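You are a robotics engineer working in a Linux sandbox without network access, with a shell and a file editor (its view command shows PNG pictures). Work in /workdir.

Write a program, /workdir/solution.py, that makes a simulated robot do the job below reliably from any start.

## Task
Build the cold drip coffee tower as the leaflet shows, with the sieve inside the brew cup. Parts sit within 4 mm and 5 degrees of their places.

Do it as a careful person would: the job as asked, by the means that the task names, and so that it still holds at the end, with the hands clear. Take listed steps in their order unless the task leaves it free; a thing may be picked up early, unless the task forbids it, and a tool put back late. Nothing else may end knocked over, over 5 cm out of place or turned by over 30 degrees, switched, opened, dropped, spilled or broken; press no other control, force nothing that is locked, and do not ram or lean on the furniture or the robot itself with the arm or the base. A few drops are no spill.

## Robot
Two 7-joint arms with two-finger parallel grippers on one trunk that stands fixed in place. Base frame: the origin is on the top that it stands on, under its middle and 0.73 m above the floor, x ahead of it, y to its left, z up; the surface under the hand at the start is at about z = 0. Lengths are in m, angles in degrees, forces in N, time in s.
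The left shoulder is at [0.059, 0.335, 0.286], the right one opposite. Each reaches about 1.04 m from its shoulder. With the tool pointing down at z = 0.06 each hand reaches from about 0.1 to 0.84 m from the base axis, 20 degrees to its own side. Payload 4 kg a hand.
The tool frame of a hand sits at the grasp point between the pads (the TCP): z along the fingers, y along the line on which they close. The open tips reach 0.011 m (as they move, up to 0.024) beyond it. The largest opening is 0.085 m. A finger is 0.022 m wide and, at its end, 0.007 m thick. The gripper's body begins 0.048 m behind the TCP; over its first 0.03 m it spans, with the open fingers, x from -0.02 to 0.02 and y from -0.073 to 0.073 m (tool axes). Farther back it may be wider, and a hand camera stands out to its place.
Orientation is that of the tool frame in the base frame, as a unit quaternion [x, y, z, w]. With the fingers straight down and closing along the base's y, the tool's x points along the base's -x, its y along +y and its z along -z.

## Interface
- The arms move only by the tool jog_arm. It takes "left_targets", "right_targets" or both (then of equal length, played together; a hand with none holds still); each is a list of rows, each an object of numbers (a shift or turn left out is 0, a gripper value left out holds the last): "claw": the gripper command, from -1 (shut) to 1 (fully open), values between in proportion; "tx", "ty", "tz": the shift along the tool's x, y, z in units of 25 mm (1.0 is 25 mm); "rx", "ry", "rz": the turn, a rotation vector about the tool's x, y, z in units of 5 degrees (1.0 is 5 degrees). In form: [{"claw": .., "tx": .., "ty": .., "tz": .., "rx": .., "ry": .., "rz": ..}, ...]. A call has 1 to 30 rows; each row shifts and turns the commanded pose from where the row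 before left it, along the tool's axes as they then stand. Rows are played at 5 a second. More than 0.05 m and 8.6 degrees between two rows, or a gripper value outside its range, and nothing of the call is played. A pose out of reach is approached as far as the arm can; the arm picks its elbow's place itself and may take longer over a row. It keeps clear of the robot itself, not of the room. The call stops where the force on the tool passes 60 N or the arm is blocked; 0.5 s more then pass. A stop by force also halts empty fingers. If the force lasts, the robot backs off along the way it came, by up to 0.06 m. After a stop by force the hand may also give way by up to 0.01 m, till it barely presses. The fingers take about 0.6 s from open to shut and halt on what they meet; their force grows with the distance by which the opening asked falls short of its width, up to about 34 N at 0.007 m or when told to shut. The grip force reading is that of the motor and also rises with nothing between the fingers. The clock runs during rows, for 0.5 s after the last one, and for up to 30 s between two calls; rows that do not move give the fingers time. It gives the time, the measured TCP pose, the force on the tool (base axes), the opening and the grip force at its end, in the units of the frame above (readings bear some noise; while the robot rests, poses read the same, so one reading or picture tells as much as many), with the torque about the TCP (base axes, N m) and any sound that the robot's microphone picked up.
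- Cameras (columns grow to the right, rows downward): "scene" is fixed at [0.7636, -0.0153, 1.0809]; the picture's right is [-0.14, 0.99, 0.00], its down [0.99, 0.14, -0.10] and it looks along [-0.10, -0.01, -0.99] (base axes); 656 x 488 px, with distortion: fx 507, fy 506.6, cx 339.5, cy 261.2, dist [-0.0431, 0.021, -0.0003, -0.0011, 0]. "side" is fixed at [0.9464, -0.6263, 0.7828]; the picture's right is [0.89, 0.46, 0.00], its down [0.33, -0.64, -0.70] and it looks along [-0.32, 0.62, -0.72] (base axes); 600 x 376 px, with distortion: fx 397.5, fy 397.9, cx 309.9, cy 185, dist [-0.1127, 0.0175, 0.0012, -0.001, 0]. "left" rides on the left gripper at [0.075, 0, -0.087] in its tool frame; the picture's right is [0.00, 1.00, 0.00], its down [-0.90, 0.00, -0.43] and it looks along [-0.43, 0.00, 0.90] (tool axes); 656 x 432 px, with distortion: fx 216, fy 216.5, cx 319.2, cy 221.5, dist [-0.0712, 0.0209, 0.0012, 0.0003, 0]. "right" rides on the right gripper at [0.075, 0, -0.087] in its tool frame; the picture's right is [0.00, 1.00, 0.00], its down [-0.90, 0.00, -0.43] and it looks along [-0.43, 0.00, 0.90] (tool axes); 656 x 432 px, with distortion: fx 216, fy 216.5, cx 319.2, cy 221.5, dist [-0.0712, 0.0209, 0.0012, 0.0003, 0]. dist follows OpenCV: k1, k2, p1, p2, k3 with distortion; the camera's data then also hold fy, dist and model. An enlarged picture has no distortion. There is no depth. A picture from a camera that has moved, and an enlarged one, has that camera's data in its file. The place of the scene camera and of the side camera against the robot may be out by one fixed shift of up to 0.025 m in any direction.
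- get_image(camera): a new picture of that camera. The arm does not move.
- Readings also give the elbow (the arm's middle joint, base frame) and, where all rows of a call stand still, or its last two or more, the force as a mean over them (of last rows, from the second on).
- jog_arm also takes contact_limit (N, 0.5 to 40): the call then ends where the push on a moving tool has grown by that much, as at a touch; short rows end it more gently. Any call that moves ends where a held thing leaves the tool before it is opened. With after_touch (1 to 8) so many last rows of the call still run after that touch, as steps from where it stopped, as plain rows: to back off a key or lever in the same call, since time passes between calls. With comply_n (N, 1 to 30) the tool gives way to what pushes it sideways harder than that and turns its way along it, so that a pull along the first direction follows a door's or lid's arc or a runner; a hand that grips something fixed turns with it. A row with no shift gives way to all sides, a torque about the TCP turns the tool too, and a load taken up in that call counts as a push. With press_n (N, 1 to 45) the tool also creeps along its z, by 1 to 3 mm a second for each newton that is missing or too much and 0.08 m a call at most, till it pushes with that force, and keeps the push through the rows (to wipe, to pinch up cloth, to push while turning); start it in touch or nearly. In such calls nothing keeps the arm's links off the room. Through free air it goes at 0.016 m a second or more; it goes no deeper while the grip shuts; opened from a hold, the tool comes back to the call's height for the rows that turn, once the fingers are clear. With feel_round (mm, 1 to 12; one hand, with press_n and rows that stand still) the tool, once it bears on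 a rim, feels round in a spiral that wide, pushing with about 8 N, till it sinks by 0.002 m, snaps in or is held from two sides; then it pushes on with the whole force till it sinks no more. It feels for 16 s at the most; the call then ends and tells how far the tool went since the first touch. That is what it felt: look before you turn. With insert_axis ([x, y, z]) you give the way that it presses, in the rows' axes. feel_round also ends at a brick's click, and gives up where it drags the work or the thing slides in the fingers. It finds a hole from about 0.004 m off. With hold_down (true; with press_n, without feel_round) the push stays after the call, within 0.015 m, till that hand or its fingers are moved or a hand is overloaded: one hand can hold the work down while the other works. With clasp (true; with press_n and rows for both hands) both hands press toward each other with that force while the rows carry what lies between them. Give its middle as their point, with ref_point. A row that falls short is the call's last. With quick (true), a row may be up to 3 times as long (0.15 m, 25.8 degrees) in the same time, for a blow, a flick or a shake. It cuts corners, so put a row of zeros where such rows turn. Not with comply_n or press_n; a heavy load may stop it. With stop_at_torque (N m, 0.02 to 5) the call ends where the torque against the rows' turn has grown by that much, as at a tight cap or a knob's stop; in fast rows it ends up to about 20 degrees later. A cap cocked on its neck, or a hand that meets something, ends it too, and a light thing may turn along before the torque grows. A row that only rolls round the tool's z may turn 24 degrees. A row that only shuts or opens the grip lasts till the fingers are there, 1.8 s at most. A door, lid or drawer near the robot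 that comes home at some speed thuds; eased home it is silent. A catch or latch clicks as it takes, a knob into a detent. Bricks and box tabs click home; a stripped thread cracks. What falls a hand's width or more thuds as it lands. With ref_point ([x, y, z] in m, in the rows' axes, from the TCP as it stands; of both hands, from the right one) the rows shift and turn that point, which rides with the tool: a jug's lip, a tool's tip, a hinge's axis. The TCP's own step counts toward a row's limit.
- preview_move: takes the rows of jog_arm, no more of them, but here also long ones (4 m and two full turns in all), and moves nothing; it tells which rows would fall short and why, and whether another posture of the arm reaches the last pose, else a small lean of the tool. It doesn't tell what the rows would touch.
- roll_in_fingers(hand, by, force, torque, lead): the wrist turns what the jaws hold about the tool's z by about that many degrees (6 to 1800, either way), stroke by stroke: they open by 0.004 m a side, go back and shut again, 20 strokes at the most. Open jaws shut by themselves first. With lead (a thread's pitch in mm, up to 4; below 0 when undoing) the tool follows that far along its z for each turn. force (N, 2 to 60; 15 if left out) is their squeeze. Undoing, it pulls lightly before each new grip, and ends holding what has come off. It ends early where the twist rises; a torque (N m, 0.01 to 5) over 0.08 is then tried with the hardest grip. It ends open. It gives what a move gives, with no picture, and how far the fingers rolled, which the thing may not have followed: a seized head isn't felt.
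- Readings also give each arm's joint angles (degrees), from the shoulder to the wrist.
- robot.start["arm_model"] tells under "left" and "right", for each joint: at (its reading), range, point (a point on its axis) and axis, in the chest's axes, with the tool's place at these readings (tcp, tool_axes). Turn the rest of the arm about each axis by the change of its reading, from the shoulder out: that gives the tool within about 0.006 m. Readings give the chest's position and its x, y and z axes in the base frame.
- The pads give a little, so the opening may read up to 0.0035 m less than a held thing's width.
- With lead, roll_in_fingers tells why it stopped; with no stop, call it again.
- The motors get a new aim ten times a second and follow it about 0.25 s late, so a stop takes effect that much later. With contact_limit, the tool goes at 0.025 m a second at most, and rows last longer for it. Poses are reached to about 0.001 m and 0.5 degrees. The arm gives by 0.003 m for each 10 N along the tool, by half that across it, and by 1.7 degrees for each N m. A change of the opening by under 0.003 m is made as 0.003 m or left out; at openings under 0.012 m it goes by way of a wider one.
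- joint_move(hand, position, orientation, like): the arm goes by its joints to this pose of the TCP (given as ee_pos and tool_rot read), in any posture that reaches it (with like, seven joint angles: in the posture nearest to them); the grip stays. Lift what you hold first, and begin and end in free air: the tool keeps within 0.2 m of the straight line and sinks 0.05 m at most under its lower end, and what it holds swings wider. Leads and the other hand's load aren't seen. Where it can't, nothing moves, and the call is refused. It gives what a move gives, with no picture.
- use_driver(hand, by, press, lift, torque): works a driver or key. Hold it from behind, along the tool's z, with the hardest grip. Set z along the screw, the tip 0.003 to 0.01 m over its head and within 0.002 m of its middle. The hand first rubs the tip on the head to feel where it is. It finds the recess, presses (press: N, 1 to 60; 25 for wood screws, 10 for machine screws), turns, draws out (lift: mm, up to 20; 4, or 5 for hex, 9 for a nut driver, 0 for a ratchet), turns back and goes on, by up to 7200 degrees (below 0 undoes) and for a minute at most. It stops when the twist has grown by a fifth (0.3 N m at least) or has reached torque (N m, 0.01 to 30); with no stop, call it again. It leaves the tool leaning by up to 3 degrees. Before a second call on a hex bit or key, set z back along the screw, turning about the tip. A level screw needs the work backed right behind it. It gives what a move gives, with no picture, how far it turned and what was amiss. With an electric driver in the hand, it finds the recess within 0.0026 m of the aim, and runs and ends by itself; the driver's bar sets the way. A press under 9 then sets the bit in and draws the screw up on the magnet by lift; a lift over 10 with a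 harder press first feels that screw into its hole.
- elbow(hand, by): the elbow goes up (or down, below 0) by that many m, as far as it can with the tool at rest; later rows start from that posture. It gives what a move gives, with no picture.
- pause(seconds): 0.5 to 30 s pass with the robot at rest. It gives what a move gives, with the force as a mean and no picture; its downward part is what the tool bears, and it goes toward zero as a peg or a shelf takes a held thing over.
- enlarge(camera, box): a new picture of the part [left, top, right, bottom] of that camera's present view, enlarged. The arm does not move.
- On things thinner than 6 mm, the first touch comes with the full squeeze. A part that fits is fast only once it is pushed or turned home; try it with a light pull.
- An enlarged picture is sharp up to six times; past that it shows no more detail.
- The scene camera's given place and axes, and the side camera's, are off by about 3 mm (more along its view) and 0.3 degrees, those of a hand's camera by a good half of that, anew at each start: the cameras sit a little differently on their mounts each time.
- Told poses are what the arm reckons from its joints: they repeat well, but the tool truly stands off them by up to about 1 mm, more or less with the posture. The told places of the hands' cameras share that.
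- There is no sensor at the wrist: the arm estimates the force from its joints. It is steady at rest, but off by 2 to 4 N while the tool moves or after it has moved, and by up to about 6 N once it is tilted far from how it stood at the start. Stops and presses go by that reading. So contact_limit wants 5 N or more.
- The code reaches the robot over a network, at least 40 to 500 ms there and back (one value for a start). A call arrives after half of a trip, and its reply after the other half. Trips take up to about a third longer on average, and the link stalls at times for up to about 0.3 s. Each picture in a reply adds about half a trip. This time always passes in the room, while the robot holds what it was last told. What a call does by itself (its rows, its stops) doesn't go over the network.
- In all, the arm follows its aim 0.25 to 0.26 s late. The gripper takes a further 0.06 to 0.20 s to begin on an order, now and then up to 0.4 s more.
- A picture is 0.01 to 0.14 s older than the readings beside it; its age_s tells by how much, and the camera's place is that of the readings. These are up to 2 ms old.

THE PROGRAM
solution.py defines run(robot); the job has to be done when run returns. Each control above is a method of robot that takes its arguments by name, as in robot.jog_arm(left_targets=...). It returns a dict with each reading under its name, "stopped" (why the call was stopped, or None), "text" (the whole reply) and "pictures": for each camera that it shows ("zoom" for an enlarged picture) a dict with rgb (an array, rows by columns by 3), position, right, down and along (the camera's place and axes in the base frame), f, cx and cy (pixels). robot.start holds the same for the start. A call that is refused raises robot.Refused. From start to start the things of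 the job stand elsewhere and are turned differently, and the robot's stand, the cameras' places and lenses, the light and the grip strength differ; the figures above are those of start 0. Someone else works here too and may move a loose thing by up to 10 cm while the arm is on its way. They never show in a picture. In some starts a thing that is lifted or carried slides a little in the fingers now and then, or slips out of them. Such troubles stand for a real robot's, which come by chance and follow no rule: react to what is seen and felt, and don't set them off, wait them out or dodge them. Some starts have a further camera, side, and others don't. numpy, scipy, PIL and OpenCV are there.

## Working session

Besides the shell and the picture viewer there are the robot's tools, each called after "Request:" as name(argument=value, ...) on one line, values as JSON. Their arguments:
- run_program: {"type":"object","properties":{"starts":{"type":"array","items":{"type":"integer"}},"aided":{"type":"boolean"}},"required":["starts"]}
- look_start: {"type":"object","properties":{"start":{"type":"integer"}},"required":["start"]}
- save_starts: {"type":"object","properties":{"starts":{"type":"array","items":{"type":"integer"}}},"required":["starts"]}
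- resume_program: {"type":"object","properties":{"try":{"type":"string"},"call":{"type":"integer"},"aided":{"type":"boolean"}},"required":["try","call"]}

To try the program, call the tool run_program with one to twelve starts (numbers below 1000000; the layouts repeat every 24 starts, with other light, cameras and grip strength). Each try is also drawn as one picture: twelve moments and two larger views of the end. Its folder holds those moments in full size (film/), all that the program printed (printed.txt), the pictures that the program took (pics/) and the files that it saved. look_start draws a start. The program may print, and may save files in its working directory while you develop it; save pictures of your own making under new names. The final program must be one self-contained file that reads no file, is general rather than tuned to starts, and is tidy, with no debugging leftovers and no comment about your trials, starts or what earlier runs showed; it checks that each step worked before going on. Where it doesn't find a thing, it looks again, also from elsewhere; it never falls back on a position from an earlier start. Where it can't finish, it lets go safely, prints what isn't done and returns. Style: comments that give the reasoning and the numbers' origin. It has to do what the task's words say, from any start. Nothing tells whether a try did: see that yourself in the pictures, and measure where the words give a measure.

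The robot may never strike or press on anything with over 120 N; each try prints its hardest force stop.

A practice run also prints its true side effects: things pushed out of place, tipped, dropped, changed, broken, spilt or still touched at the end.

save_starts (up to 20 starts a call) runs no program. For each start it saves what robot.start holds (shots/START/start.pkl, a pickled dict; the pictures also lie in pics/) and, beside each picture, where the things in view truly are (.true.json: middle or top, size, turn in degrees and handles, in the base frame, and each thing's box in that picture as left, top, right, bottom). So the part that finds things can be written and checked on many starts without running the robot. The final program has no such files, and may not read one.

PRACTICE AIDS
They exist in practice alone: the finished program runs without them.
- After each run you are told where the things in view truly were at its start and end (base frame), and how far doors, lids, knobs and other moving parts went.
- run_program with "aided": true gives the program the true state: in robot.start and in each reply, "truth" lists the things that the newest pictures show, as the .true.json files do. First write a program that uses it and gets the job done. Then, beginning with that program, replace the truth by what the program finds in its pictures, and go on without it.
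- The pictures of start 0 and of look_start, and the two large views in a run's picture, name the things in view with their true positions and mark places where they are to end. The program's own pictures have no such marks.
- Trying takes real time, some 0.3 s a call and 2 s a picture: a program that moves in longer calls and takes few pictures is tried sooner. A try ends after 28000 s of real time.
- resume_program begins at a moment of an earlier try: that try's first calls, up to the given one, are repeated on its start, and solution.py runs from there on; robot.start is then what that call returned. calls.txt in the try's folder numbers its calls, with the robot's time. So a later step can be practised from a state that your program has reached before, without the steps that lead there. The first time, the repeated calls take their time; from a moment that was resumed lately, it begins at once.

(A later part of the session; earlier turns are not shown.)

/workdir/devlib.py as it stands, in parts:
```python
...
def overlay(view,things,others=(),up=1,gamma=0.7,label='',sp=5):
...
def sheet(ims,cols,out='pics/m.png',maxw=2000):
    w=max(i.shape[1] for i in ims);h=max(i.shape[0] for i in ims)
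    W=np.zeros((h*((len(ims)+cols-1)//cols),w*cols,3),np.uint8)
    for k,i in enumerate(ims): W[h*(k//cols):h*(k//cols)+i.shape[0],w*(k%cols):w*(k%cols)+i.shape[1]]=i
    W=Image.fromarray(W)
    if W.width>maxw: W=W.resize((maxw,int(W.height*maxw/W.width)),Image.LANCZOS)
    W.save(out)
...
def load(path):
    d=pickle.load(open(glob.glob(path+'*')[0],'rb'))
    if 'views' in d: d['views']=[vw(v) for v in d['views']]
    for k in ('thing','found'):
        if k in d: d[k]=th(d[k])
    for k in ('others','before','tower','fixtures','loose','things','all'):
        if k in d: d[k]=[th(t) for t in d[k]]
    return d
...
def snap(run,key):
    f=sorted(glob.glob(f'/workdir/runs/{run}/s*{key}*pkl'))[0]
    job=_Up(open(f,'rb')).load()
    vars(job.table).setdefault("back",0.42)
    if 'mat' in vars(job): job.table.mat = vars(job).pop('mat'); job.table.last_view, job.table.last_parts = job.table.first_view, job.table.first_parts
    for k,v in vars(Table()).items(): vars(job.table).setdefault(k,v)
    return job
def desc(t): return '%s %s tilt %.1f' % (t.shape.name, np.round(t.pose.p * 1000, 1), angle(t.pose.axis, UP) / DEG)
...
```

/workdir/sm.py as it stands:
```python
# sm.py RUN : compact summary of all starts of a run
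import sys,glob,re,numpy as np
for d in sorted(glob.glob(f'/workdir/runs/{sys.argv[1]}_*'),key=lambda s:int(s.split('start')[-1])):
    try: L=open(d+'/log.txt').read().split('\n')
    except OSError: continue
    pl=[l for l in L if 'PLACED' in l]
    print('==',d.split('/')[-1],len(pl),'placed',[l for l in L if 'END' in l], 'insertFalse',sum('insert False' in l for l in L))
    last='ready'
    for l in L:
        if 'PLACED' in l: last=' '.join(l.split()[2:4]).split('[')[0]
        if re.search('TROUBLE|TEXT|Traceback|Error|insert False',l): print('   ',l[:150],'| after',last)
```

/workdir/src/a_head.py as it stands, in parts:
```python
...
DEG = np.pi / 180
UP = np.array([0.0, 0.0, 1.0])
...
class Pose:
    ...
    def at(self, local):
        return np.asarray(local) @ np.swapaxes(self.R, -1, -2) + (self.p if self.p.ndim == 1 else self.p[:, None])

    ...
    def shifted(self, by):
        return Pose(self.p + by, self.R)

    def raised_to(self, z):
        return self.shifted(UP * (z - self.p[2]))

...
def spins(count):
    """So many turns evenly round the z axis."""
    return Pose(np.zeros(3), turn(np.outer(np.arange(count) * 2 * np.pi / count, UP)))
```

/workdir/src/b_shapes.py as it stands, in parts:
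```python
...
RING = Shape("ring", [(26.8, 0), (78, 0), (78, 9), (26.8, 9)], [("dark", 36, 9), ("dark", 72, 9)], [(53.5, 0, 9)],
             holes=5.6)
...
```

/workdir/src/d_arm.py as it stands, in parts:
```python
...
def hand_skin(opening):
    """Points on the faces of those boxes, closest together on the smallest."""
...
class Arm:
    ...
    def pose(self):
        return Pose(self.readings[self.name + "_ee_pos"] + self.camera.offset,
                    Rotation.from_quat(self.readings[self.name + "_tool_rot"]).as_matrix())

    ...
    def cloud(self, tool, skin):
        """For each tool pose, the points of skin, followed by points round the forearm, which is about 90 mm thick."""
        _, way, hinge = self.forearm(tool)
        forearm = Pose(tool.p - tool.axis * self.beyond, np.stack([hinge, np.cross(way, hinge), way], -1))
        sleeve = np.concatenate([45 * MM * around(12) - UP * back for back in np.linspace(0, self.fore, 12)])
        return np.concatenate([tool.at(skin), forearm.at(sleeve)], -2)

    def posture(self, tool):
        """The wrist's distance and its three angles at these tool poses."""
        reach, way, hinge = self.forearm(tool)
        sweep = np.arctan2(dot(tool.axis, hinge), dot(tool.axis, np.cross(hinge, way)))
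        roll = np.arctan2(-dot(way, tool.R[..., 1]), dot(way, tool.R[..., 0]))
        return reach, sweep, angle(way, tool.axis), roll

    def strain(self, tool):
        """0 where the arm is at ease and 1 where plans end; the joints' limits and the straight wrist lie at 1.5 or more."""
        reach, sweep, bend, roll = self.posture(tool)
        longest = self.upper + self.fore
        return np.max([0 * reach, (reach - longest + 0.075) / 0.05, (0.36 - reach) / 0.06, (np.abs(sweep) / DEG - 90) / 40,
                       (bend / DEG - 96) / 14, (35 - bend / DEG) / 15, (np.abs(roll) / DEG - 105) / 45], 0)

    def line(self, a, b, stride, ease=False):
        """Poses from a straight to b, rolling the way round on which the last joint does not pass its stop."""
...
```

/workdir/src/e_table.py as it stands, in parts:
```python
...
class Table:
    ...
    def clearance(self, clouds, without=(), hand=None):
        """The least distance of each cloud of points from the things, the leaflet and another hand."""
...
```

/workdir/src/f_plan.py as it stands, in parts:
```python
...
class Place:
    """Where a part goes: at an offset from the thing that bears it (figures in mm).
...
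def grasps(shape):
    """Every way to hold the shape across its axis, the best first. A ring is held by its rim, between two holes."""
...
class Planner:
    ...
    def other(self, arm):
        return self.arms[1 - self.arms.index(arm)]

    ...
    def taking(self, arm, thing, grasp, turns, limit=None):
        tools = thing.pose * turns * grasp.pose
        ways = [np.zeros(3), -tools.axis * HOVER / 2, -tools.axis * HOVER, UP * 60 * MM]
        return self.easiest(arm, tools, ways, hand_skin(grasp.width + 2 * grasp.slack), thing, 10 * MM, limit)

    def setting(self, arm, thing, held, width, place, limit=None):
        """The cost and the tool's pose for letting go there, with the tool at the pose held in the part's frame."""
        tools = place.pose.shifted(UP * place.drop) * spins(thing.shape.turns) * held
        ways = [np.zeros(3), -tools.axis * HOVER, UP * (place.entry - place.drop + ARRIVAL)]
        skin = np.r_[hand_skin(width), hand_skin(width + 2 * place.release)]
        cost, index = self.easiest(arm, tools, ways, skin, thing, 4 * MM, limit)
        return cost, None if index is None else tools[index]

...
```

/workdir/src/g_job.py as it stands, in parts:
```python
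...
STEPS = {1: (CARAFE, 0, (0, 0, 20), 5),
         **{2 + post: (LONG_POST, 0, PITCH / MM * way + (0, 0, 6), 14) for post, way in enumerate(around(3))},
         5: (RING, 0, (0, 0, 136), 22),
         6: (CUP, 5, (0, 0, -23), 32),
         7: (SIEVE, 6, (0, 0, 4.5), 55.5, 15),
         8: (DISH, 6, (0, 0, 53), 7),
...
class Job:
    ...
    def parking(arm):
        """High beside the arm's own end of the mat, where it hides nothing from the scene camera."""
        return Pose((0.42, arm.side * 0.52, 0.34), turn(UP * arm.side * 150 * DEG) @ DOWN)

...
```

Request:
run_program(starts=[144,148,155,130,133,137], aided=true)

```text
start 144: the program ran to its end; ended at 1229 s after 816 calls; force stops 0; side effects: none; picture: runs/029_start144/film.png
truly, at the start (base frame, m): long post middle [0.695, -0.275, 0.085], turned 90.0 degrees; short post middle [0.695, 0.225, 0.058], turned 90.0 degrees; long post middle [0.695, -0.335, 0.085], turned 90.0 degrees; short post middle [0.695, 0.285, 0.058], turned 90.0 degrees; long post middle [0.695, -0.395, 0.085], turned 90.0 degrees; short post middle [0.695, 0.345, 0.058], turned 90.0 degrees; wooden ring middle [0.525, -0.345, 0.023], turned 90.0 degrees; wooden ring middle [0.525, 0.295, 0.023], turned 90.0 degrees; small carafe middle [0.498, -0.217, 0.049], turned 110.0 degrees; steel brew cup middle [0.59, -0.19, 0.038], turned 90.0 degrees; coffee sieve middle [0.675, -0.218, 0.03], turned -175.0 degrees; white drip dish middle [0.616, 0.116, 0.019], turned -119.0 degrees; blue water reservoir middle [0.567, 0.088, 0.041], turned 167.0 degrees; reservoir lid middle [0.719, 0.133, 0.018], turned -106.0 degrees; brass valve rod middle [0.704, 0.026, 0.057], turned 90.0 degrees; tower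 base middle [0.55, -0.025, 0.021], turned 90.0 degrees
truly, at the end (base frame, m): long post middle [0.58, 0.027, 0.09], turned 119.0 degrees; short post middle [0.579, -0.077, 0.202], turned 36.0 degrees; long post middle [0.58, -0.077, 0.09], turned 83.0 degrees; short post middle [0.49, -0.025, 0.202], turned 67.0 degrees; long post middle [0.49, -0.025, 0.09], turned 128.0 degrees; short post middle [0.58, 0.027, 0.202], turned 30.0 degrees; wooden ring middle [0.55, -0.025, 0.148], turned -151.0 degrees; wooden ring middle [0.549, -0.024, 0.242], turned 90.0 degrees; small carafe middle [0.55, -0.025, 0.069], turned 132.0 degrees; steel brew cup middle [0.55, -0.025, 0.15], turned 105.0 degrees; coffee sieve middle [0.55, -0.024, 0.146], turned -154.0 degrees; white drip dish middle [0.549, -0.024, 0.184], turned 173.0 degrees; blue water reservoir middle [0.549, -0.025, 0.269], turned -107.0 degrees; reservoir lid middle [0.549, -0.024, 0.324], turned -90.0 degrees; brass valve rod middle [0.549, -0.024, 0.302], turned 136.0 degrees
Trouble: the reservoir does not sit right.
The tower is built.

start 148: the program ran to its end; ended at 1457 s after 862 calls; force stops 0; side effects: none; picture: runs/029_start148/film.png
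truly, at the start (base frame, m): long post middle [0.695, -0.175, 0.085], turned 90.0 degrees; short post middle [0.695, 0.325, 0.058], turned 90.0 degrees; long post middle [0.695, -0.235, 0.085], turned 90.0 degrees; short post middle [0.695, 0.385, 0.058], turned 90.0 degrees; long post middle [0.695, -0.295, 0.085], turned 90.0 degrees; short post middle [0.695, 0.445, 0.058], turned 90.0 degrees; wooden ring middle [0.525, -0.245, 0.023], turned 90.0 degrees; wooden ring middle [0.525, 0.395, 0.023], turned 90.0 degrees; small carafe middle [0.488, -0.105, 0.049], turned 33.0 degrees; steel brew cup middle [0.614, -0.06, 0.038], turned 17.0 degrees; coffee sieve middle [0.695, -0.075, 0.03], turned 90.0 degrees; white drip dish middle [0.59, 0.24, 0.019], turned 90.0 degrees; blue water reservoir middle [0.502, 0.167, 0.047], turned 51.0 degrees; reservoir lid middle [0.701, 0.003, 0.018], turned -173.0 degrees; brass valve rod middle [0.704, 0.126, 0.057], turned 90.0 degrees; tower base middle [0.55, 0.075, 0.021], turned 90.0 degrees
truly, at the end (base frame, m): long post middle [0.58, 0.023, 0.09], turned 75.0 degrees; short post middle [0.49, 0.076, 0.202], turned 73.0 degrees; long post middle [0.58, 0.127, 0.09], turned 153.0 degrees; short post middle [0.58, 0.127, 0.202], turned 45.0 degrees; long post middle [0.49, 0.075, 0.09], turned 113.0 degrees; short post middle [0.58, 0.022, 0.202], turned 23.0 degrees; wooden ring middle [0.55, 0.075, 0.242], turned -31.0 degrees; wooden ring middle [0.55, 0.075, 0.148], turned 90.0 degrees; small carafe middle [0.549, 0.075, 0.069], turned 40.0 degrees; steel brew cup middle [0.55, 0.075, 0.15], turned -14.0 degrees; coffee sieve middle [0.549, 0.075, 0.146], turned 129.0 degrees; white drip dish middle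 [0.55, 0.076, 0.184], turned -107.0 degrees; blue water reservoir middle [0.549, 0.076, 0.269], turned 142.0 degrees; reservoir lid middle [0.549, 0.076, 0.324], turned 164.0 degrees; brass valve rod middle [0.549, 0.075, 0.302], turned 126.0 degrees
Trouble: the ring slipped out of the fingers.
Trouble: the ring slipped out of the fingers.
Trouble: the dish slipped out of the fingers.
Trouble: the dish slipped out of the fingers.
The tower is built.

start 155: the program ran to its end; ended at 954 s after 617 calls; force stops 0; side effects: none; picture: runs/029_start155/film.png
truly, at the start (base frame, m): long post middle [0.695, -0.175, 0.085], turned 90.0 degrees; short post middle [0.695, 0.325, 0.058], turned 90.0 degrees; long post middle [0.695, -0.235, 0.085], turned 90.0 degrees; short post middle [0.695, 0.385, 0.058], turned 90.0 degrees; long post middle [0.695, -0.295, 0.085], turned 90.0 degrees; short post middle [0.695, 0.445, 0.058], turned 90.0 degrees; wooden ring middle [0.525, -0.245, 0.023], turned 90.0 degrees; wooden ring middle [0.525, 0.395, 0.023], turned 90.0 degrees; small carafe middle [0.484, -0.116, 0.049], turned -99.0 degrees; steel brew cup middle [0.617, -0.114, 0.038], turned 4.0 degrees; coffee sieve middle [0.712, -0.127, 0.03], turned -95.0 degrees; white drip dish middle [0.624, 0.231, 0.019], turned -168.0 degrees; blue water reservoir middle [0.578, 0.182, 0.037], turned -116.0 degrees; reservoir lid middle [0.71, 0.261, 0.018], turned 0.0 degrees; brass valve rod middle [0.704, 0.126, 0.057], turned 90.0 degrees; tower base middle [0.55, 0.075, 0.021], turned 90.0 degrees
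truly, at the end (base frame, m): long post middle [0.58, 0.127, 0.09], turned 123.0 degrees; short post middle [0.58, 0.024, 0.202], turned 36.0 degrees; long post middle [0.58, 0.023, 0.09], turned 105.0 degrees; short post middle [0.579, 0.127, 0.202], turned 48.0 degrees; long post middle [0.49, 0.075, 0.09], turned 134.0 degrees; short post middle [0.49, 0.075, 0.202], turned 68.0 degrees; wooden ring middle [0.522, -0.243, 0.023], turned 90.0 degrees; wooden ring middle [0.55, 0.076, 0.148], turned -30.0 degrees; small carafe middle [0.549, 0.075, 0.069], turned -84.0 degrees; steel brew cup middle [0.55, 0.075, 0.15], turned 11.0 degrees; coffee sieve middle [0.55, 0.076, 0.146], turned -87.0 degrees; white drip dish middle [0.55, 0.075, 0.184], turned 177.0 degrees; blue water reservoir middle [0.48, 0.24, 0.061], turned 130.0 degrees; reservoir lid middle [0.71, 0.261, 0.018], turned 0.0 degrees; brass valve rod middle [0.704, 0.126, 0.057], turned 90.0 degrees; coffee tower leaflet middle [0.236, -0.038, 0.133], turned 76.0 degrees
Trouble: the reservoir could not be taken as it lay.
Trouble: the ring slipped out of the fingers.
Trouble: the left arm has no clear way to [0.42 0.52 0.34].
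Trouble: the left arm has no clear way to [0.42 0.52 0.34].
Trouble: the left arm has no clear way to [0.42 0.52 0.34].
Trouble: the left arm has no clear way to [0.42 0.52 0.34].
Trouble: the left arm has no clear way to [0.42 0.52 0.34].
Trouble: the left arm has no clear way to [0.42 0.52 0.34].
Trouble: the left arm has no clear way to [0.42 0.52 0.34].
Trouble: the left arm has no clear way to [0.42 0.52 0.34].
Trouble: the left arm has no clear way to [0.42 0.52 0.34].
Trouble: the left arm has no clear way to [0.42 0.52 0.34].
Not in place: ring, reservoir, lid, rod.

start 130: the program ran to its end; ended at 1074 s after 736 calls; force stops 0; side effects: none; picture: runs/029_start130/film.png
truly, at the start (base frame, m): long post middle [0.695, -0.275, 0.085], turned 90.0 degrees; short post middle [0.695, 0.225, 0.058], turned 90.0 degrees; long post middle [0.695, -0.335, 0.085], turned 90.0 degrees; short post middle [0.695, 0.285, 0.058], turned 90.0 degrees; long post middle [0.695, -0.395, 0.085], turned 90.0 degrees; short post middle [0.695, 0.345, 0.058], turned 90.0 degrees; wooden ring middle [0.525, -0.345, 0.023], turned 90.0 degrees; wooden ring middle [0.525, 0.295, 0.023], turned 90.0 degrees; small carafe middle [0.48, -0.19, 0.049], turned 90.0 degrees; steel brew cup middle [0.574, -0.165, 0.038], turned -128.0 degrees; coffee sieve middle [0.733, -0.073, 0.03], turned 124.0 degrees; white drip dish middle [0.563, 0.11, 0.019], turned -146.0 degrees; blue water reservoir middle [0.48, 0.14, 0.061], turned 90.0 degrees; reservoir lid middle [0.677, 0.155, 0.018], turned 104.0 degrees; brass valve rod middle [0.704, 0.026, 0.057], turned 90.0 degrees; coffee tower leaflet middle [0.257, -0.199, 0.133], turned 84.0 degrees
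truly, at the end (base frame, m): long post middle [0.58, 0.027, 0.09], turned 119.0 degrees; short post middle [0.58, -0.076, 0.202], turned 19.0 degrees; long post middle [0.58, -0.077, 0.09], turned 91.0 degrees; short post middle [0.489, -0.025, 0.202], turned 60.0 degrees; long post middle [0.49, -0.025, 0.09], turned 139.0 degrees; short post middle [0.58, 0.027, 0.202], turned 90.0 degrees; wooden ring middle [0.55, -0.025, 0.148], turned -30.0 degrees; wooden ring middle [0.55, -0.025, 0.242], turned 90.0 degrees; small carafe middle [0.55, -0.025, 0.069], turned 112.0 degrees; steel brew cup middle [0.549, -0.025, 0.15], turned -23.0 degrees; coffee sieve middle [0.55, -0.026, 0.146], turned 132.0 degrees; white drip dish middle [0.549, -0.026, 0.184], turned -117.0 degrees; blue water reservoir middle [0.549, -0.024, 0.269], turned 75.0 degrees; reservoir lid middle [0.55, -0.024, 0.324], turned 127.0 degrees; brass valve rod middle [0.55, -0.025, 0.302], turned 120.0 degrees; coffee tower leaflet middle [0.257, -0.199, 0.133], turned 84.0 degrees
Trouble: the sieve slipped out of the fingers.
The tower is built.

start 133: the program ran to its end; ended at 1152 s after 718 calls; force stops 0; side effects: none; picture: runs/029_start133/film.png
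truly, at the start (base frame, m): long post middle [0.695, -0.175, 0.085], turned 90.0 degrees; short post middle [0.695, 0.325, 0.058], turned 90.0 degrees; long post middle [0.695, -0.235, 0.085], turned 90.0 degrees; short post middle [0.695, 0.385, 0.058], turned 90.0 degrees; long post middle [0.695, -0.295, 0.085], turned 90.0 degrees; short post middle [0.695, 0.445, 0.058], turned 90.0 degrees; wooden ring middle [0.525, -0.245, 0.023], turned 90.0 degrees; wooden ring middle [0.525, 0.395, 0.023], turned 90.0 degrees; small carafe middle [0.48, -0.09, 0.049], turned 90.0 degrees; steel brew cup middle [0.61, -0.103, 0.038], turned 113.0 degrees; coffee sieve middle [0.696, -0.114, 0.03], turned -75.0 degrees; white drip dish middle [0.595, 0.198, 0.019], turned -91.0 degrees; blue water reservoir middle [0.478, 0.228, 0.061], turned -42.0 degrees; reservoir lid middle [0.733, 0.24, 0.018], turned -95.0 degrees; brass valve rod middle [0.704, 0.126, 0.057], turned 90.0 degrees; tower base middle [0.55, 0.075, 0.021], turned 90.0 degrees
truly, at the end (base frame, m): long post middle [0.58, 0.023, 0.09], turned 90.0 degrees; short post middle [0.49, 0.075, 0.202], turned -151.0 degrees; long post middle [0.58, 0.127, 0.09], turned 168.0 degrees; short post middle [0.58, 0.023, 0.202], turned 37.0 degrees; long post middle [0.49, 0.075, 0.09], turned 127.0 degrees; short post middle [0.58, 0.127, 0.202], turned 68.0 degrees; wooden ring middle [0.55, 0.076, 0.242], turned -30.0 degrees; wooden ring middle [0.55, 0.075, 0.148], turned -30.0 degrees; small carafe middle [0.55, 0.075, 0.069], turned 97.0 degrees; steel brew cup middle [0.549, 0.075, 0.15], turned 136.0 degrees; coffee sieve middle [0.548, 0.075, 0.146], turned -53.0 degrees; white drip dish middle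 [0.55, 0.075, 0.184], turned -128.0 degrees; blue water reservoir middle [0.549, 0.076, 0.269], turned -94.0 degrees; reservoir lid middle [0.549, 0.076, 0.324], turned -111.0 degrees; brass valve rod middle [0.549, 0.076, 0.302], turned 127.0 degrees
Trouble: the short post slipped out of the fingers.
The tower is built.

start 137: the program ran to its end; ended at 1095 s after 713 calls; force stops 0; side effects: none; picture: runs/029_start137/film.png
truly, at the start (base frame, m): long post middle [0.695, -0.275, 0.085], turned 90.0 degrees; short post middle [0.695, 0.225, 0.058], turned 90.0 degrees; long post middle [0.695, -0.335, 0.085], turned 90.0 degrees; short post middle [0.695, 0.285, 0.058], turned 90.0 degrees; long post middle [0.695, -0.395, 0.085], turned 90.0 degrees; short post middle [0.695, 0.345, 0.058], turned 90.0 degrees; wooden ring middle [0.525, -0.345, 0.023], turned 90.0 degrees; wooden ring middle [0.525, 0.295, 0.023], turned 90.0 degrees; small carafe middle [0.466, -0.169, 0.049], turned -135.0 degrees; steel brew cup middle [0.581, -0.162, 0.038], turned 140.0 degrees; coffee sieve middle [0.69, -0.216, 0.03], turned 107.0 degrees; white drip dish middle [0.633, 0.116, 0.019], turned -24.0 degrees; blue water reservoir middle [0.48, 0.14, 0.061], turned 90.0 degrees; reservoir lid middle [0.726, 0.087, 0.018], turned 162.0 degrees; brass valve rod middle [0.704, 0.026, 0.057], turned 90.0 degrees; coffee tower leaflet middle [0.258, -0.224, 0.133], turned 93.0 degrees
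truly, at the end (base frame, m): long post middle [0.58, 0.027, 0.09], turned 120.0 degrees; short post middle [0.58, -0.077, 0.202], turned 38.0 degrees; long post middle [0.58, -0.077, 0.09], turned 83.0 degrees; short post middle [0.489, -0.025, 0.202], turned 67.0 degrees; long post middle [0.49, -0.025, 0.09], turned 129.0 degrees; short post middle [0.58, 0.026, 0.202], turned 37.0 degrees; wooden ring middle [0.55, -0.025, 0.242], turned 90.0 degrees; wooden ring middle [0.55, -0.025, 0.148], turned 90.0 degrees; small carafe middle [0.549, -0.025, 0.069], turned -121.0 degrees; steel brew cup middle [0.55, -0.024, 0.15], turned 133.0 degrees; coffee sieve middle [0.551, -0.025, 0.146], turned 131.0 degrees; white drip dish middle [0.549, -0.024, 0.184], turned -45.0 degrees; blue water reservoir middle [0.549, -0.024, 0.269], turned 75.0 degrees; reservoir lid middle [0.549, -0.024, 0.324], turned -154.0 degrees; brass valve rod middle [0.549, -0.024, 0.302], turned 128.0 degrees; coffee tower leaflet middle [0.258, -0.224, 0.133], turned 93.0 degrees
The tower is built.
```

```bash
cd /workdir && python sm.py 029 | cut -c1-170 | grep -v "no clear way"; grep -v "confirm" runs/029_start155/log.txt | cut -c1-200 | grep -A12 -B14 "ring slipped" | head -50; ls runs/029_start155/s0* | tail -12 | head -3; grep -B8 -A3 "does not sit right" runs/029_start144/log.txt | cut -c1-220
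```

```text
== 029_start130 15 placed ['1074.0 END real 1619 rss 448 MB'] insertFalse 0
     470.8 TROUBLE the sieve slipped out of the fingers | after cup 
== 029_start133 15 placed ['1151.7 END real 1670 rss 440 MB'] insertFalse 0
     637.5 TROUBLE the short post slipped out of the fingers | after dish 
== 029_start137 15 placed ['1095.1 END real 1643 rss 448 MB'] insertFalse 1
     448.8   insert False miss 29.1 | after ring 
== 029_start144 15 placed ['1229.0 END real 1817 rss 450 MB'] insertFalse 5
     177.8 TROUBLE the reservoir does not sit right | after ready
     412.8   insert False miss 14.6 | after long post
     424.6   insert False miss 14.6 | after long post
     435.8   insert False miss 14.2 | after long post
     450.2   insert False miss 14.4 | after long post
     596.6   insert False miss 27.9 | after ring 
== 029_start148 15 placed ['1457.0 END real 2086 rss 446 MB'] insertFalse 0
     476.9 TROUBLE the ring slipped out of the fingers | after long post
     524.3 TROUBLE the ring slipped out of the fingers | after long post
     794.8 TROUBLE the dish slipped out of the fingers | after sieve 
     849.9 TROUBLE the dish slipped out of the fingers | after sieve 
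== 029_start155 11 placed [' 954.2 END real 1328 rss 443 MB'] insertFalse 0
     168.5 TROUBLE the reservoir could not be taken as it lay | after ready
     954.2 TROUBLE the ring slipped out of the fingers | after short post
 909.4   insert True miss 0.9
 911.9   grip left 29.6 -> 30.4 0.0
 916.5   locate d083 short post [490.7  75.  152.6] tilt 0.0 moved [-0.17  0.62 -0.79] 0.0deg agr [0.87 0.71] shifts [ 0.06 -0.03  0.74] [0.18 0.76 0.36] 0.2s
 916.5   LIKE sight short post 0.72 agr 0.78 marks [99, 138]
 916.5 PLACED short post [490.7  75.  153.4] tilt 0.0 off [-59.8    0.01] cpu 5 real 1275
 916.5 SNAP s0594_step11.pkl
 925.2 CHOOSE ('left', 'ring [ 522.3 -243.     8.4] tilt 0.0', 'tilt 0', array([25.63, 44.38, 18.93]), 'slack', 0.008, 'cost 0.20') 0.2s
 928.0   grip left 69.5 -> 69.2 0.0
 933.0     move left [ 0.5  -0.13  0.3 ] err 2.6 mm 0.37 deg j [ 47  50   3  31  -2  99 105] pred [  1  99 104] strain 0.98
 937.2   locate d084 ring [ 524.6 -245.9   19. ] tilt 0.1 moved [ 2.33 -2.9  10.6 ] 0.2deg agr [0.91 0.9 ] shifts [0. 0. 0.] [0. 0. 0.] 0.4s
 937.2   inspected ring [ 524.6 -245.9   19. ] tilt 0.1 0.90
 940.9   locate d085 ring [ 524.5 -245.6   18.8] tilt 0.1 moved [-0.12  0.32 -0.26] 0.0deg agr [0.91] shifts [0. 0. 0.] 0.1s
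 944.2   feel left left 0.7 F [0.9 0.8 0.8] j [ 52  68   4  40  -4  72 102] 
 948.0   grip left 0.0 -> 52.0 42.8
 954.2 TROUBLE the ring slipped out of the fingers
 954.2 SNAP s0617_survey.pkl
 954.2 TROUBLE the left arm has no clear way to [0.42 0.52 0.34]
 954.2 SNAP s0617_survey.pkl
 954.2 TROUBLE the left arm has no clear way to [0.42 0.52 0.34]
 954.2 SNAP s0617_survey.pkl
 954.2 TROUBLE the left arm has no clear way to [0.42 0.52 0.34]
 954.2 SNAP s0617_survey.pkl
 954.2 TROUBLE the left arm has no clear way to [0.42 0.52 0.34]
 954.2 SNAP s0617_survey.pkl
 954.2 TROUBLE the left arm has no clear way to [0.42 0.52 0.34]
 954.2 SNAP s0617_survey.pkl
 954.2 TROUBLE the left arm has no clear way to [0.42 0.52 0.34]
runs/029_start155/s0169_step1.pkl
runs/029_start155/s0213_step2.pkl
runs/029_start155/s0257_step3.pkl
 159.9   insert True miss 0.5
 161.7   grip right 68.0 -> 68.8 0.1
 166.4   locate d011 reservoir [478.2 140.8   8.8] tilt 0.4 moved [-2.14 -0.55 -2.05] 1.9deg agr [0.56 0.68] shifts [0. 0. 0.] [0. 0. 0.] 0.4s
 166.4   LIKE sight reservoir 0.59 agr 0.61 marks [425, 396]
 175.0   locate d012 reservoir [479.2 142.2   9.9] tilt 0.3 moved [-1.29  0.62 -0.93] 2.2deg agr [0.81 0.71] shifts [0. 0. 0.] [0. 0. 0.] 0.4s
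 175.0   LIKE sight reservoir 0.69 agr 0.76 marks [334, 398]
 177.8   locate d013 reservoir [479.1 141.9  10. ] tilt 0.3 moved [-1.37  0.43 -0.82] 2.1deg agr [0.7  0.67] shifts [0. 0. 0.] [0. 0. 0.] 0.4s
 177.8   LIKE sight reservoir 0.58 agr 0.69 marks [353, 398]
 177.8 TROUBLE the reservoir does not sit right
 177.8 SNAP s0090_survey.pkl
 186.1     move right [ 0.42 -0.52  0.34] err 3.5 mm 0.70 deg j [-26  14   3  85  -1  82  59] pred [  0  82 -58] strain 0.00
 186.1   confirm - [('ring', 0.87), ('ring', 0.78), ('carafe', 0.84), ('cup', 0.8), ('dish', 0.75), ('lid', 0.78), ('sieve', 0.79), ('long post', 0.84), ('long post', 0.88), ('long post', 0.8), ('short post', 0.8), ('sho
```

```bash
cd /workdir && grep -v "confirm" runs/029_start144/log.txt | awk '$1>385 && $1<475' | cut -c1-200; grep -v "confirm" runs/029_start144/log.txt | awk '$1>575 && $1<620' | cut -c1-200;  grep -v "confirm" runs/029_start137/log.txt | awk '$1>430 && $1<470' | cut -c1-200
```

```text
 402.5   grip left 85.0 -> 85.1 0.2
 402.5   locate d034 long post [488.8 -23.4  58. ] tilt 0.5 moved [-0.4  -0.46 -0.14] 0.7deg agr [0.66 0.69] shifts [-0.06 -0.02  0.33] [0.46 1.21 0.53] 0.2s
 406.9   locate d035 long post [489.6 -25.1  33.3] tilt 0.6 moved [-0.66 -0.72 -0.57] 0.5deg agr [0.71 0.68] shifts [0.04 0.03 0.34] [-0.34  0.09  0.14] 0.2s
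 412.8   feel right left 13.4 F [-2.5  1.8  2.1] j [36 37  0 84  0 58 -6] stopped in row 6 (right hand): the force on the tool changed by as much as was asked; the commanded pose now lies on the row's
 412.8   locate d036 long post [490.5 -22.4  28.2] tilt 1.4 moved [-1.   -0.53  0.8 ] 1.4deg agr [0.56 0.85] shifts [0.03 0.02 0.25] [-0.27  0.21  0.08] 0.2s
 412.8   insert False miss 14.6
 415.8   locate d037 long post [490.6 -22.3  42.9] tilt 1.5 moved [-0.19 -0.09 -0.03] 0.3deg agr [0.56 0.83] shifts [0.03 0.04 0.26] [-0.13  0.06  0.08] 0.2s
 418.8   locate d038 long post [491.5 -24.2  34.2] tilt 0.6 moved [-0.01 -0.2   0.13] 0.2deg agr [0.53 0.9 ] shifts [0.02 0.04 0.43] [-0.18  0.09  0.08] 0.2s
 424.6   feel right left 14.5 F [-3.3  2.   2.4] j [35 38  0 82  0 60 -6] stopped in row 5 (right hand): the force on the tool changed by as much as was asked; the commanded pose now lies on the row's
 424.6   locate d039 long post [491.7 -22.9  28.5] tilt 0.4 moved [ 0.15  0.12 -0.02] 0.1deg agr [0.51 0.89] shifts [0.04 0.03 0.18] [-0.23  0.1   0.11] 0.2s
 424.6   insert False miss 14.6
 427.8   locate d040 long post [492.7 -22.3  43.4] tilt 0.9 moved [0.31 0.48 0.23] 0.4deg agr [0.54 0.85] shifts [0.09 0.06 0.19] [0.05 1.16 0.62] 0.3s
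 430.8   locate d041 long post [489.4 -25.1  33.3] tilt 0.6 moved [-0.21 -0.33 -0.52] 0.3deg agr [0.54 0.86] shifts [0.04 0.03 0.33] [-0.37  0.22  0.24] 0.2s
 435.8   feel right left 14.3 F [-2.7  0.2  2.7] j [36 38  0 81  0 61 -6] stopped in row 6 (right hand): the force on the tool changed by as much as was asked; the commanded pose now lies on the row's
 435.8   locate d042 long post [491.8 -24.5  28.1] tilt 0.4 moved [-0.15 -0.26 -0.24] 0.2deg agr [0.55 0.9 ] shifts [0.01 0.03 0.28] [-0.15  0.07 -0.03] 0.2s
 435.8   insert False miss 14.2
 438.9   locate d043 long post [491.6 -25.2  42.6] tilt 0.3 moved [ 0.05 -0.32 -0.01] 0.1deg agr [0.52 0.87] shifts [0.08 0.08 0.36] [-0.25  0.12  0.09] 0.2s
 443.9   locate d044 long post [490.5 -22.   33.8] tilt 0.3 moved [0.13 0.12 0.43] 0.1deg agr [0.53 0.88] shifts [0.05 0.05 0.39] [-0.39  0.39  0.22] 0.3s
 450.2   feel right left 14.2 F [-2.7  1.5  0.3] j [35 38  0 82  0 60 -6] stopped in row 6 (right hand): the force on the tool changed by as much as was asked; the commanded pose now lies on the row's
 450.2   locate d045 long post [490.2 -22.4  28.4] tilt 0.3 moved [0.38 0.23 0.16] 0.2deg agr [0.54 0.9 ] shifts [0.03 0.06 0.5 ] [-0.27  0.23  0.09] 0.3s
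 450.2   insert False miss 14.4
 453.5   locate d046 long post [490.  -22.8  42.9] tilt 0.2 moved [-0.23 -0.26 -0.43] 0.3deg agr [0.55 0.88] shifts [0.06 0.06 0.28] [-0.23  0.36  0.26] 0.3s
 458.6   locate d047 long post [490.7 -23.3  33.8] tilt 0.1 moved [ 0.05 -0.18  0.02] 0.1deg agr [0.52 0.9 ] shifts [0.03 0.04 0.3 ] [-0.24 -0.   -0.06] 0.3s
 465.4   feel right left 0.5 F [-1.1  0.9  1.5] j [35 39  0 83  0 58 -6] 
 465.4   locate d048 long post [488.4 -25.   14.5] tilt 0.8 moved [-0.25 -0.02  0.59] 0.7deg agr [0.52 0.84] shifts [0.03 0.02 0.03] [-0.25  0.13  0.03] 0.3s
 465.4   insert True miss 2.9
 468.1   grip right 29.6 -> 29.1 0.0
 472.8   locate d049 long post [490.4 -23.4  13.9] tilt 0.2 moved [ 0.28 -0.12 -0.2 ] 0.2deg agr [0.77 0.4 ] shifts [0.07 0.05 0.06] [-0.44  0.1   0.06] 0.3s
 472.8   LIKE sight long post 0.52 agr 0.57 marks [122, 144]
 472.8 PLACED long post [490.7 -23.5  14. ] tilt 0.0 off [-59.72  -0.01] cpu 13 real 689
 472.8 SNAP s0314_step4.pkl
 586.5   grip left 85.0 -> 85.1 0.0
 586.5   locate d058 cup [547.6 -24.3 183.3] tilt 0.4 moved [-0.92 -0.79  0.4 ] 0.4deg agr [0.84 0.85] shifts [-1.29 -0.67  0.7 ] [0.12 0.55 1.18] 0.4s
 590.1   locate d059 cup [549.4 -23.7 158.8] tilt 0.2 moved [-0.03 -0.08 -0.45] 0.5deg agr [0.81 0.82] shifts [-1.19 -0.48  0.42] [0.15 0.49 0.84] 0.3s
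 596.6   feel right left 27.2 F [ 0.1  2.5 -1.3] j [33 41  2 65 -2 74  0] stopped in row 8 (right hand): the force on the tool changed by as much as was asked; the commanded pose now lies on the row's
 596.6   locate d060 cup [548.6 -23.6 148.2] tilt 1.3 moved [ 0.35  0.22 -0.08] 1.0deg agr [0.78 0.83] shifts [-0.55 -0.12  0.13] [0.33 0.49 0.69] 0.3s
 596.6   insert False miss 27.9
 600.0   locate d061 cup [548.8 -23.5 168.2] tilt 1.2 moved [0.27 0.07 0.3 ] 0.3deg agr [0.82 0.85] shifts [-0.32 -0.11  0.57] [0.67 0.87 0.95] 0.4s
 603.2   locate d062 cup [550.  -23.5 158.5] tilt 0.4 moved [ 0.16 -0.16 -0.78] 0.3deg agr [0.76 0.87] shifts [-0.19 -0.06  0.41] [ 0.95 -0.18  0.05] 0.3s
 610.8   feel right left 0.8 F [-2.5  1.5 -0.2] j [33 42  2 69 -2 68 -1] 
 610.8   locate d063 cup [549.6 -22.6 121. ] tilt 0.2 moved [-0.17 -0.2   0.27] 0.3deg agr [0.67 0.87] shifts [-0.13 -0.09  0.67] [ 0.99 -0.32 -0.15] 0.3s
 610.8   insert True miss 0.7
 614.6   grip right 57.9 -> 58.4 0.0
 619.2   locate d064 cup [549.4 -23.6 120.2] tilt 0.2 moved [-0.3  -0.22 -0.8 ] 0.2deg agr [0.86 0.83] shifts [-0.09 -0.05  0.7 ] [ 0.8  -0.04  0.12] 0.3s
 619.2   LIKE sight cup 0.73 agr 0.84 marks [310, 280]
 619.2 PLACED cup [549.5 -23.6 121. ] tilt 0.0 off [0.31 0.09] cpu 7 real 919
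 619.2 SNAP s0414_step6.pkl
 436.4   grip left 85.0 -> 85.1 0.0
 436.4   locate d033 cup [550.8 -24.3 183.7] tilt 0.4 moved [ 0.66 -0.41  0.44] 0.1deg agr [0.83 0.77] shifts [-0.18  0.05  0.34] [0.6  0.67 0.94] 0.4s
 442.0   locate d034 cup [550.8 -24.  158.7] tilt 0.3 moved [0.08 0.3  0.03] 0.1deg agr [0.8  0.75] shifts [-0.33  0.21  0.46] [0.89 0.79 1.08] 0.3s
 448.8   feel right left 27.3 F [ 1.3  0.4 -1.8] j [ 35  43  16  62 -18  79 -64] stopped in row 8 (right hand): the force on the tool changed by as much as was asked; the commanded pose now lies on th
 448.8   locate d035 cup [553.2 -26.  148.5] tilt 3.4 moved [ 0.87 -0.36 -0.07] 3.3deg agr [0.83 0.82] shifts [-0.05 -0.    0.23] [0.74 0.87 0.98] 0.4s
 448.8   insert False miss 29.1
 452.6   locate d036 cup [553.1 -25.9 169.3] tilt 4.0 moved [-0.02  0.25  0.08] 0.4deg agr [0.83 0.52] shifts [-0.29  0.22  0.1 ] [0.64 0.31 0.62] 0.4s
 458.2   locate d037 cup [550.9 -24.  159.3] tilt 0.1 moved [ 0.2   0.17 -0.02] 0.1deg agr [0.79 0.71] shifts [-0.43  0.28  0.38] [0.92 0.36 0.7 ] 0.4s
 467.2   feel right left 0.6 F [1.5 0.7 2.5] j [ 32  45  14  64 -21  77 -61] 
 467.2   locate d038 cup [550.9 -23.9 121.3] tilt 0.1 moved [0.01 0.07 0.05] 0.2deg agr [0.74 0.77] shifts [-0.62  0.03  0.4 ] [0.67 0.36 0.73] 0.3s
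 467.2   insert True miss 0.7
```

```bash
cd /workdir && sed -n 60,90p devlib.py; cat > t44.py <<'E'
from devlib import *
job=snap('029_start155',617); t=job.table; arm=job.arms[0]; P=job.plan
print(arm.pose.p, arm.opening, arm.readings['left_joint angles'], arm.readings['left_elbow'], arm.strain(arm.pose), np.array(arm.posture(arm.pose))/[1,DEG,DEG,DEG])
goal=job.parking(arm); hand=P.other(arm).hand
for dz in (0,0.05,0.1,0.15,0.2):
    a=arm.pose.shifted(UP*dz); c=arm.cloud(a,arm.skin)
    leg=arm.line(a,goal.raised_to(max(goal.p[2],a.p[2])),0.025)
    print(dz, round(float(arm.strain(a)),2), t.clearance(c,[],hand), 'leg strain',arm.strain(leg).max().round(2), t.clearance(arm.cloud(leg,arm.skin),[],hand).min())
job=snap('029_start155',594); t=job.table; P=job.plan
ring=[x for x in t.loose if x.shape is RING][0]; place=Place(t.seated[0],*STEPS[12][2:])
for arm in job.arms:
  for g in grasps(RING)[:12]:
    a=P.taking(arm,ring,g,spins(3),np.inf); b=P.setting(arm,ring,g.pose,g.width,place,np.inf)[0]
    if a[1] is not None: print(arm.name,round(g.cost,2),np.round(g.pose.p*1000),g.slack,round(a[0],2),round(b,2))
E
python t44.py
```

```text
def vw(d,cams=None):
    c=(cams or {}).get(d['name']) or Cam(); c.name=d['name']; c.error=d['error']; c.offset=d['offset']; c.mat=d['mat']
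    hands=[]
    for p,R,lo,hi in d['hands']:
        h=Hand(Pose(p,R),0.05); h.low,h.high=lo,hi; hands.append(h)
    p=dict(d['pic']); p['rgb']=cv2.imdecode(p['rgb'],cv2.IMREAD_UNCHANGED)
    v=View(p,c,hands); v.shift=d['shift']; return v
def load(path):
    d=pickle.load(open(glob.glob(path+'*')[0],'rb'))
    if 'views' in d: d['views']=[vw(v) for v in d['views']]
    for k in ('thing','found'):
        if k in d: d[k]=th(d[k])
    for k in ('others','before','tower','fixtures','loose','things','all'):
        if k in d: d[k]=[th(t) for t in d[k]]
    return d
def zoom(run,n,cam):
    p=json.load(open(f'/workdir/runs/{run}/pics/{n:03d}_zoom.json')); p={k:np.array(v) if isinstance(v,list) else v for k,v in p.items()}
    p['rgb']=np.array(Image.open(f'/workdir/runs/{run}/pics/{n:03d}_zoom.png').convert('RGB')); return View(p,cam)
def blank(name='left'):
    c=Cam(); c.name=name; c.error=np.zeros(6); c.offset=np.zeros(3); c.mat=np.array([.62,.66,.59]); return c
import io
class _Up(pickle.Unpickler):
    def find_class(self,m,n): return Trouble if n=='Refused' else super().find_class(m,n)
    def persistent_load(self, i):
        if i[0] == 'robot': return None
        if i[0] == 'refused': return Trouble
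        if i[0] == 'zip': return np.frombuffer(__import__('zlib').decompress(i[1]),np.uint8).reshape(i[2])/np.float32(255)
        if i[0] == 'image': return np.zeros(i[1], np.uint8)
        if i[0] == 'class': return globals()[i[1]]
        return next(s for s in globals().values() if isinstance(s, Shape) and s.name == i[1])
def snap(run,key):
[ 0.4994 -0.2011  0.1532] 0.0 [51.1, 62.7, 3.4, 30.3, -3.2, 86.9, 100.9] [0.2991, 0.0421, 0.478] 1.0055792524544678 [ 0.7105  0.2103 86.8958 99.7844]
0 1.01 0.05 leg strain 1.01 -0.004393800161778927
0.05 1.29 0.05 leg strain 1.29 -0.0010000000474974513
0.1 1.63 0.05 leg strain 1.63 0.011598448269069195
0.15 2.03 0.05 leg strain 2.03 0.041575197130441666
0.2 2.49 0.05 leg strain 2.49 0.05
```

```bash
cd /workdir && cat > t44.py <<'E'
from devlib import *
job=snap('029_start155',594); t=job.table; P=job.plan
for arm in job.arms: print(arm.name, arm.pose.p, arm.readings[arm.name+'_elbow'])
ring=[x for x in t.loose if x.shape is RING][0]; place=Place(t.seated[0],*STEPS[12][2:]); print(desc(ring))
for arm in job.arms:
  for g in grasps(RING)[:4]:
    tools=ring.pose*spins(3)*g.pose; skin=hand_skin(g.width+2*g.slack)
    print(arm.name,round(g.cost,2),np.round(g.pose.p*1000),g.slack,arm.strain(tools).round(2),np.round(arm.posture(tools)[3]/DEG),(t.clearance(arm.cloud(tools,skin),[ring])*1000).round(), (tools.at(skin)[...,2].min(-1)-t.level).round(4),P.taking(arm,ring,g,spins(3),np.inf), P.setting(arm,ring,g.pose,g.width,place,np.inf)[0])
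E
python t44.py; grep -h "CHOOSE.*ring" runs/029*/log.txt runs/026*/log.txt | cut -c1-75
```

```text
left [0.4932 0.0751 0.3246] [0.2029, 0.1841, 0.6538]
right [ 0.4301 -0.1788  0.2594] [0.2031, -0.5489, 0.616]
ring [ 522.3 -243.     8.4] tilt 0.0
left -0.05 [26. 44. 17.] 0.008 [2.22 0.55 1.95] [-138.  106.  -25.] [12. 11. 11.] [0.0009 0.0009 0.0009] (inf, None) 0.043634835670751604
left -0.05 [26. 44. 17.] 0.008 [2.22 0.55 1.95] [ 42. -74. 155.] [12. 11. 11.] [0.0009 0.0009 0.0009] (inf, None) 0.07427533869045302
left -0.02 [26. 44. 16.] 0.008 [2.22 0.54 1.95] [-138.  106.  -25.] [12. 11. 10.] [-0.0006 -0.0006 -0.0006] (inf, None) 0.034457197420207336
left -0.02 [26. 44. 16.] 0.008 [2.22 0.54 1.95] [ 42. -74. 155.] [12. 11. 10.] [-0.0006 -0.0006 -0.0006] (inf, None) 0.07421244127162965
right -0.05 [26. 44. 17.] 0.008 [0.   0.86 0.  ] [ -39. -143.   88.] [12. 11. 11.] [0.0009 0.0009 0.0009] (inf, None) 1.5653505407206811
right -0.05 [26. 44. 17.] 0.008 [0.79 0.   0.  ] [141.  37. -92.] [12. 11. 11.] [0.0009 0.0009 0.0009] (inf, None) 1.5649984680445659
right -0.02 [26. 44. 16.] 0.008 [0.   0.85 0.  ] [ -39. -143.   88.] [12. 11. 11.] [-0.0006 -0.0006 -0.0006] (inf, None) 1.5007641422425917
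right -0.02 [26. 44. 16.] 0.008 [0.79 0.   0.  ] [141.  37. -92.] [12. 11. 11.] [-0.0006 -0.0006 -0.0006] (inf, None) 1.500130279657931
 308.7 CHOOSE ('right', 'ring [ 520.7 -344.9    8.1] tilt 0.0', 'tilt 0', a
 800.5 CHOOSE ('left', 'ring [522.8 296.5   7.6] tilt 0.0', 'tilt 0', array
 336.7 CHOOSE ('left', 'ring [521.3 395.    7.7] tilt 0.0', 'tilt 0', array
 856.5 CHOOSE ('right', 'ring [ 523.2 -242.4    7.7] tilt 0.0', 'tilt 0', a
 336.7 CHOOSE ('left', 'ring [522.7 295.7   8.2] tilt 0.0', 'tilt 0', array
 804.6 CHOOSE ('right', 'ring [ 520.4 -341.5    8.2] tilt 0.0', 'tilt 0', a
 484.3 CHOOSE ('right', 'ring [ 519.4 -342.     8. ] tilt 0.0', 'tilt 0', a
 948.7 CHOOSE ('left', 'ring [521.5 296.    8. ] tilt 0.0', 'tilt 0', array
 451.0 CHOOSE ('right', 'ring [ 522.7 -247.3    8.6] tilt 0.0', 'tilt 0', a
 497.9 CHOOSE ('right', 'ring [ 523.7 -244.6   18.6] tilt 0.1', 'tilt 0', a
 544.0 CHOOSE ('left', 'ring [522.9 392.3   7.9] tilt 0.0', 'tilt 0', array
1143.2 CHOOSE ('right', 'ring [ 514.2 -258.3   18.3] tilt 0.2', 'tilt 0', a
 486.1 CHOOSE ('left', 'ring [522.3 394.9   8.4] tilt 0.0', 'tilt 0', array
 925.2 CHOOSE ('left', 'ring [ 522.3 -243.     8.4] tilt 0.0', 'tilt 0', ar
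 415.2 CHOOSE ('left', 'ring [521.7 394.6   7.6] tilt 0.0', 'tilt 0', array
 804.8 CHOOSE ('right', 'ring [ 523.6 -244.4    7.6] tilt 0.0', 'tilt 0', a
 836.5 CHOOSE ('right', 'ring [ 535.9 -116.9    7.6] tilt 0.0', 'tilt 0', a
 279.8 CHOOSE ('right', 'ring [ 522.7 -246.     9.9] tilt 0.0', 'tilt 0', a
1068.2 CHOOSE ('left', 'ring [522.8 393.7   7.6] tilt 0.0', 'tilt 0', array
 315.2 CHOOSE ('right', 'ring [ 525.4 -300.6    9.5] tilt 0.0', 'tilt 0', a
 753.9 CHOOSE ('left', 'ring [518.5 348.    8. ] tilt 0.0', 'tilt 0', array
 789.1 CHOOSE ('left', 'ring [522.3 345.6   8. ] tilt 0.0', 'tilt 0', array
 418.1 CHOOSE ('left', 'ring [521.1 295.2   8.3] tilt 0.0', 'tilt 0', array
 867.2 CHOOSE ('right', 'ring [ 520.4 -355.2    8.3] tilt 0.0', 'tilt 0', a
 341.8 CHOOSE ('left', 'ring [525.2 393.8  11.8] tilt 0.0', 'tilt 0', array
 733.9 CHOOSE ('right', 'ring [ 522.3 -246.5   10.8] tilt 0.0', 'tilt 0', a
```

```bash
cd /workdir && cat > t45.py <<'E'
from devlib import *
ims=[]
for n in ('d035','d048','d049'):
    d=load('runs/029_start144/'+n)
    for v in d['views']:
        ims.append(overlay(v,[d['found']],d['others'],label=n+v.camera.name)); print(v.rgb.shape, v.pose.p)
sheet(ims,3,maxw=1900)
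E
python t45.py
```

```text
(437, 656, 3) [0.5548 0.0126 0.2474]
(437, 656, 3) [0.4026 0.2857 0.214 ]
(437, 656, 3) [0.5581 0.0132 0.2258]
(437, 656, 3) [0.4027 0.2858 0.2139]
(437, 656, 3) [0.5585 0.0134 0.3158]
(437, 656, 3) [0.4025 0.2858 0.2139]
```

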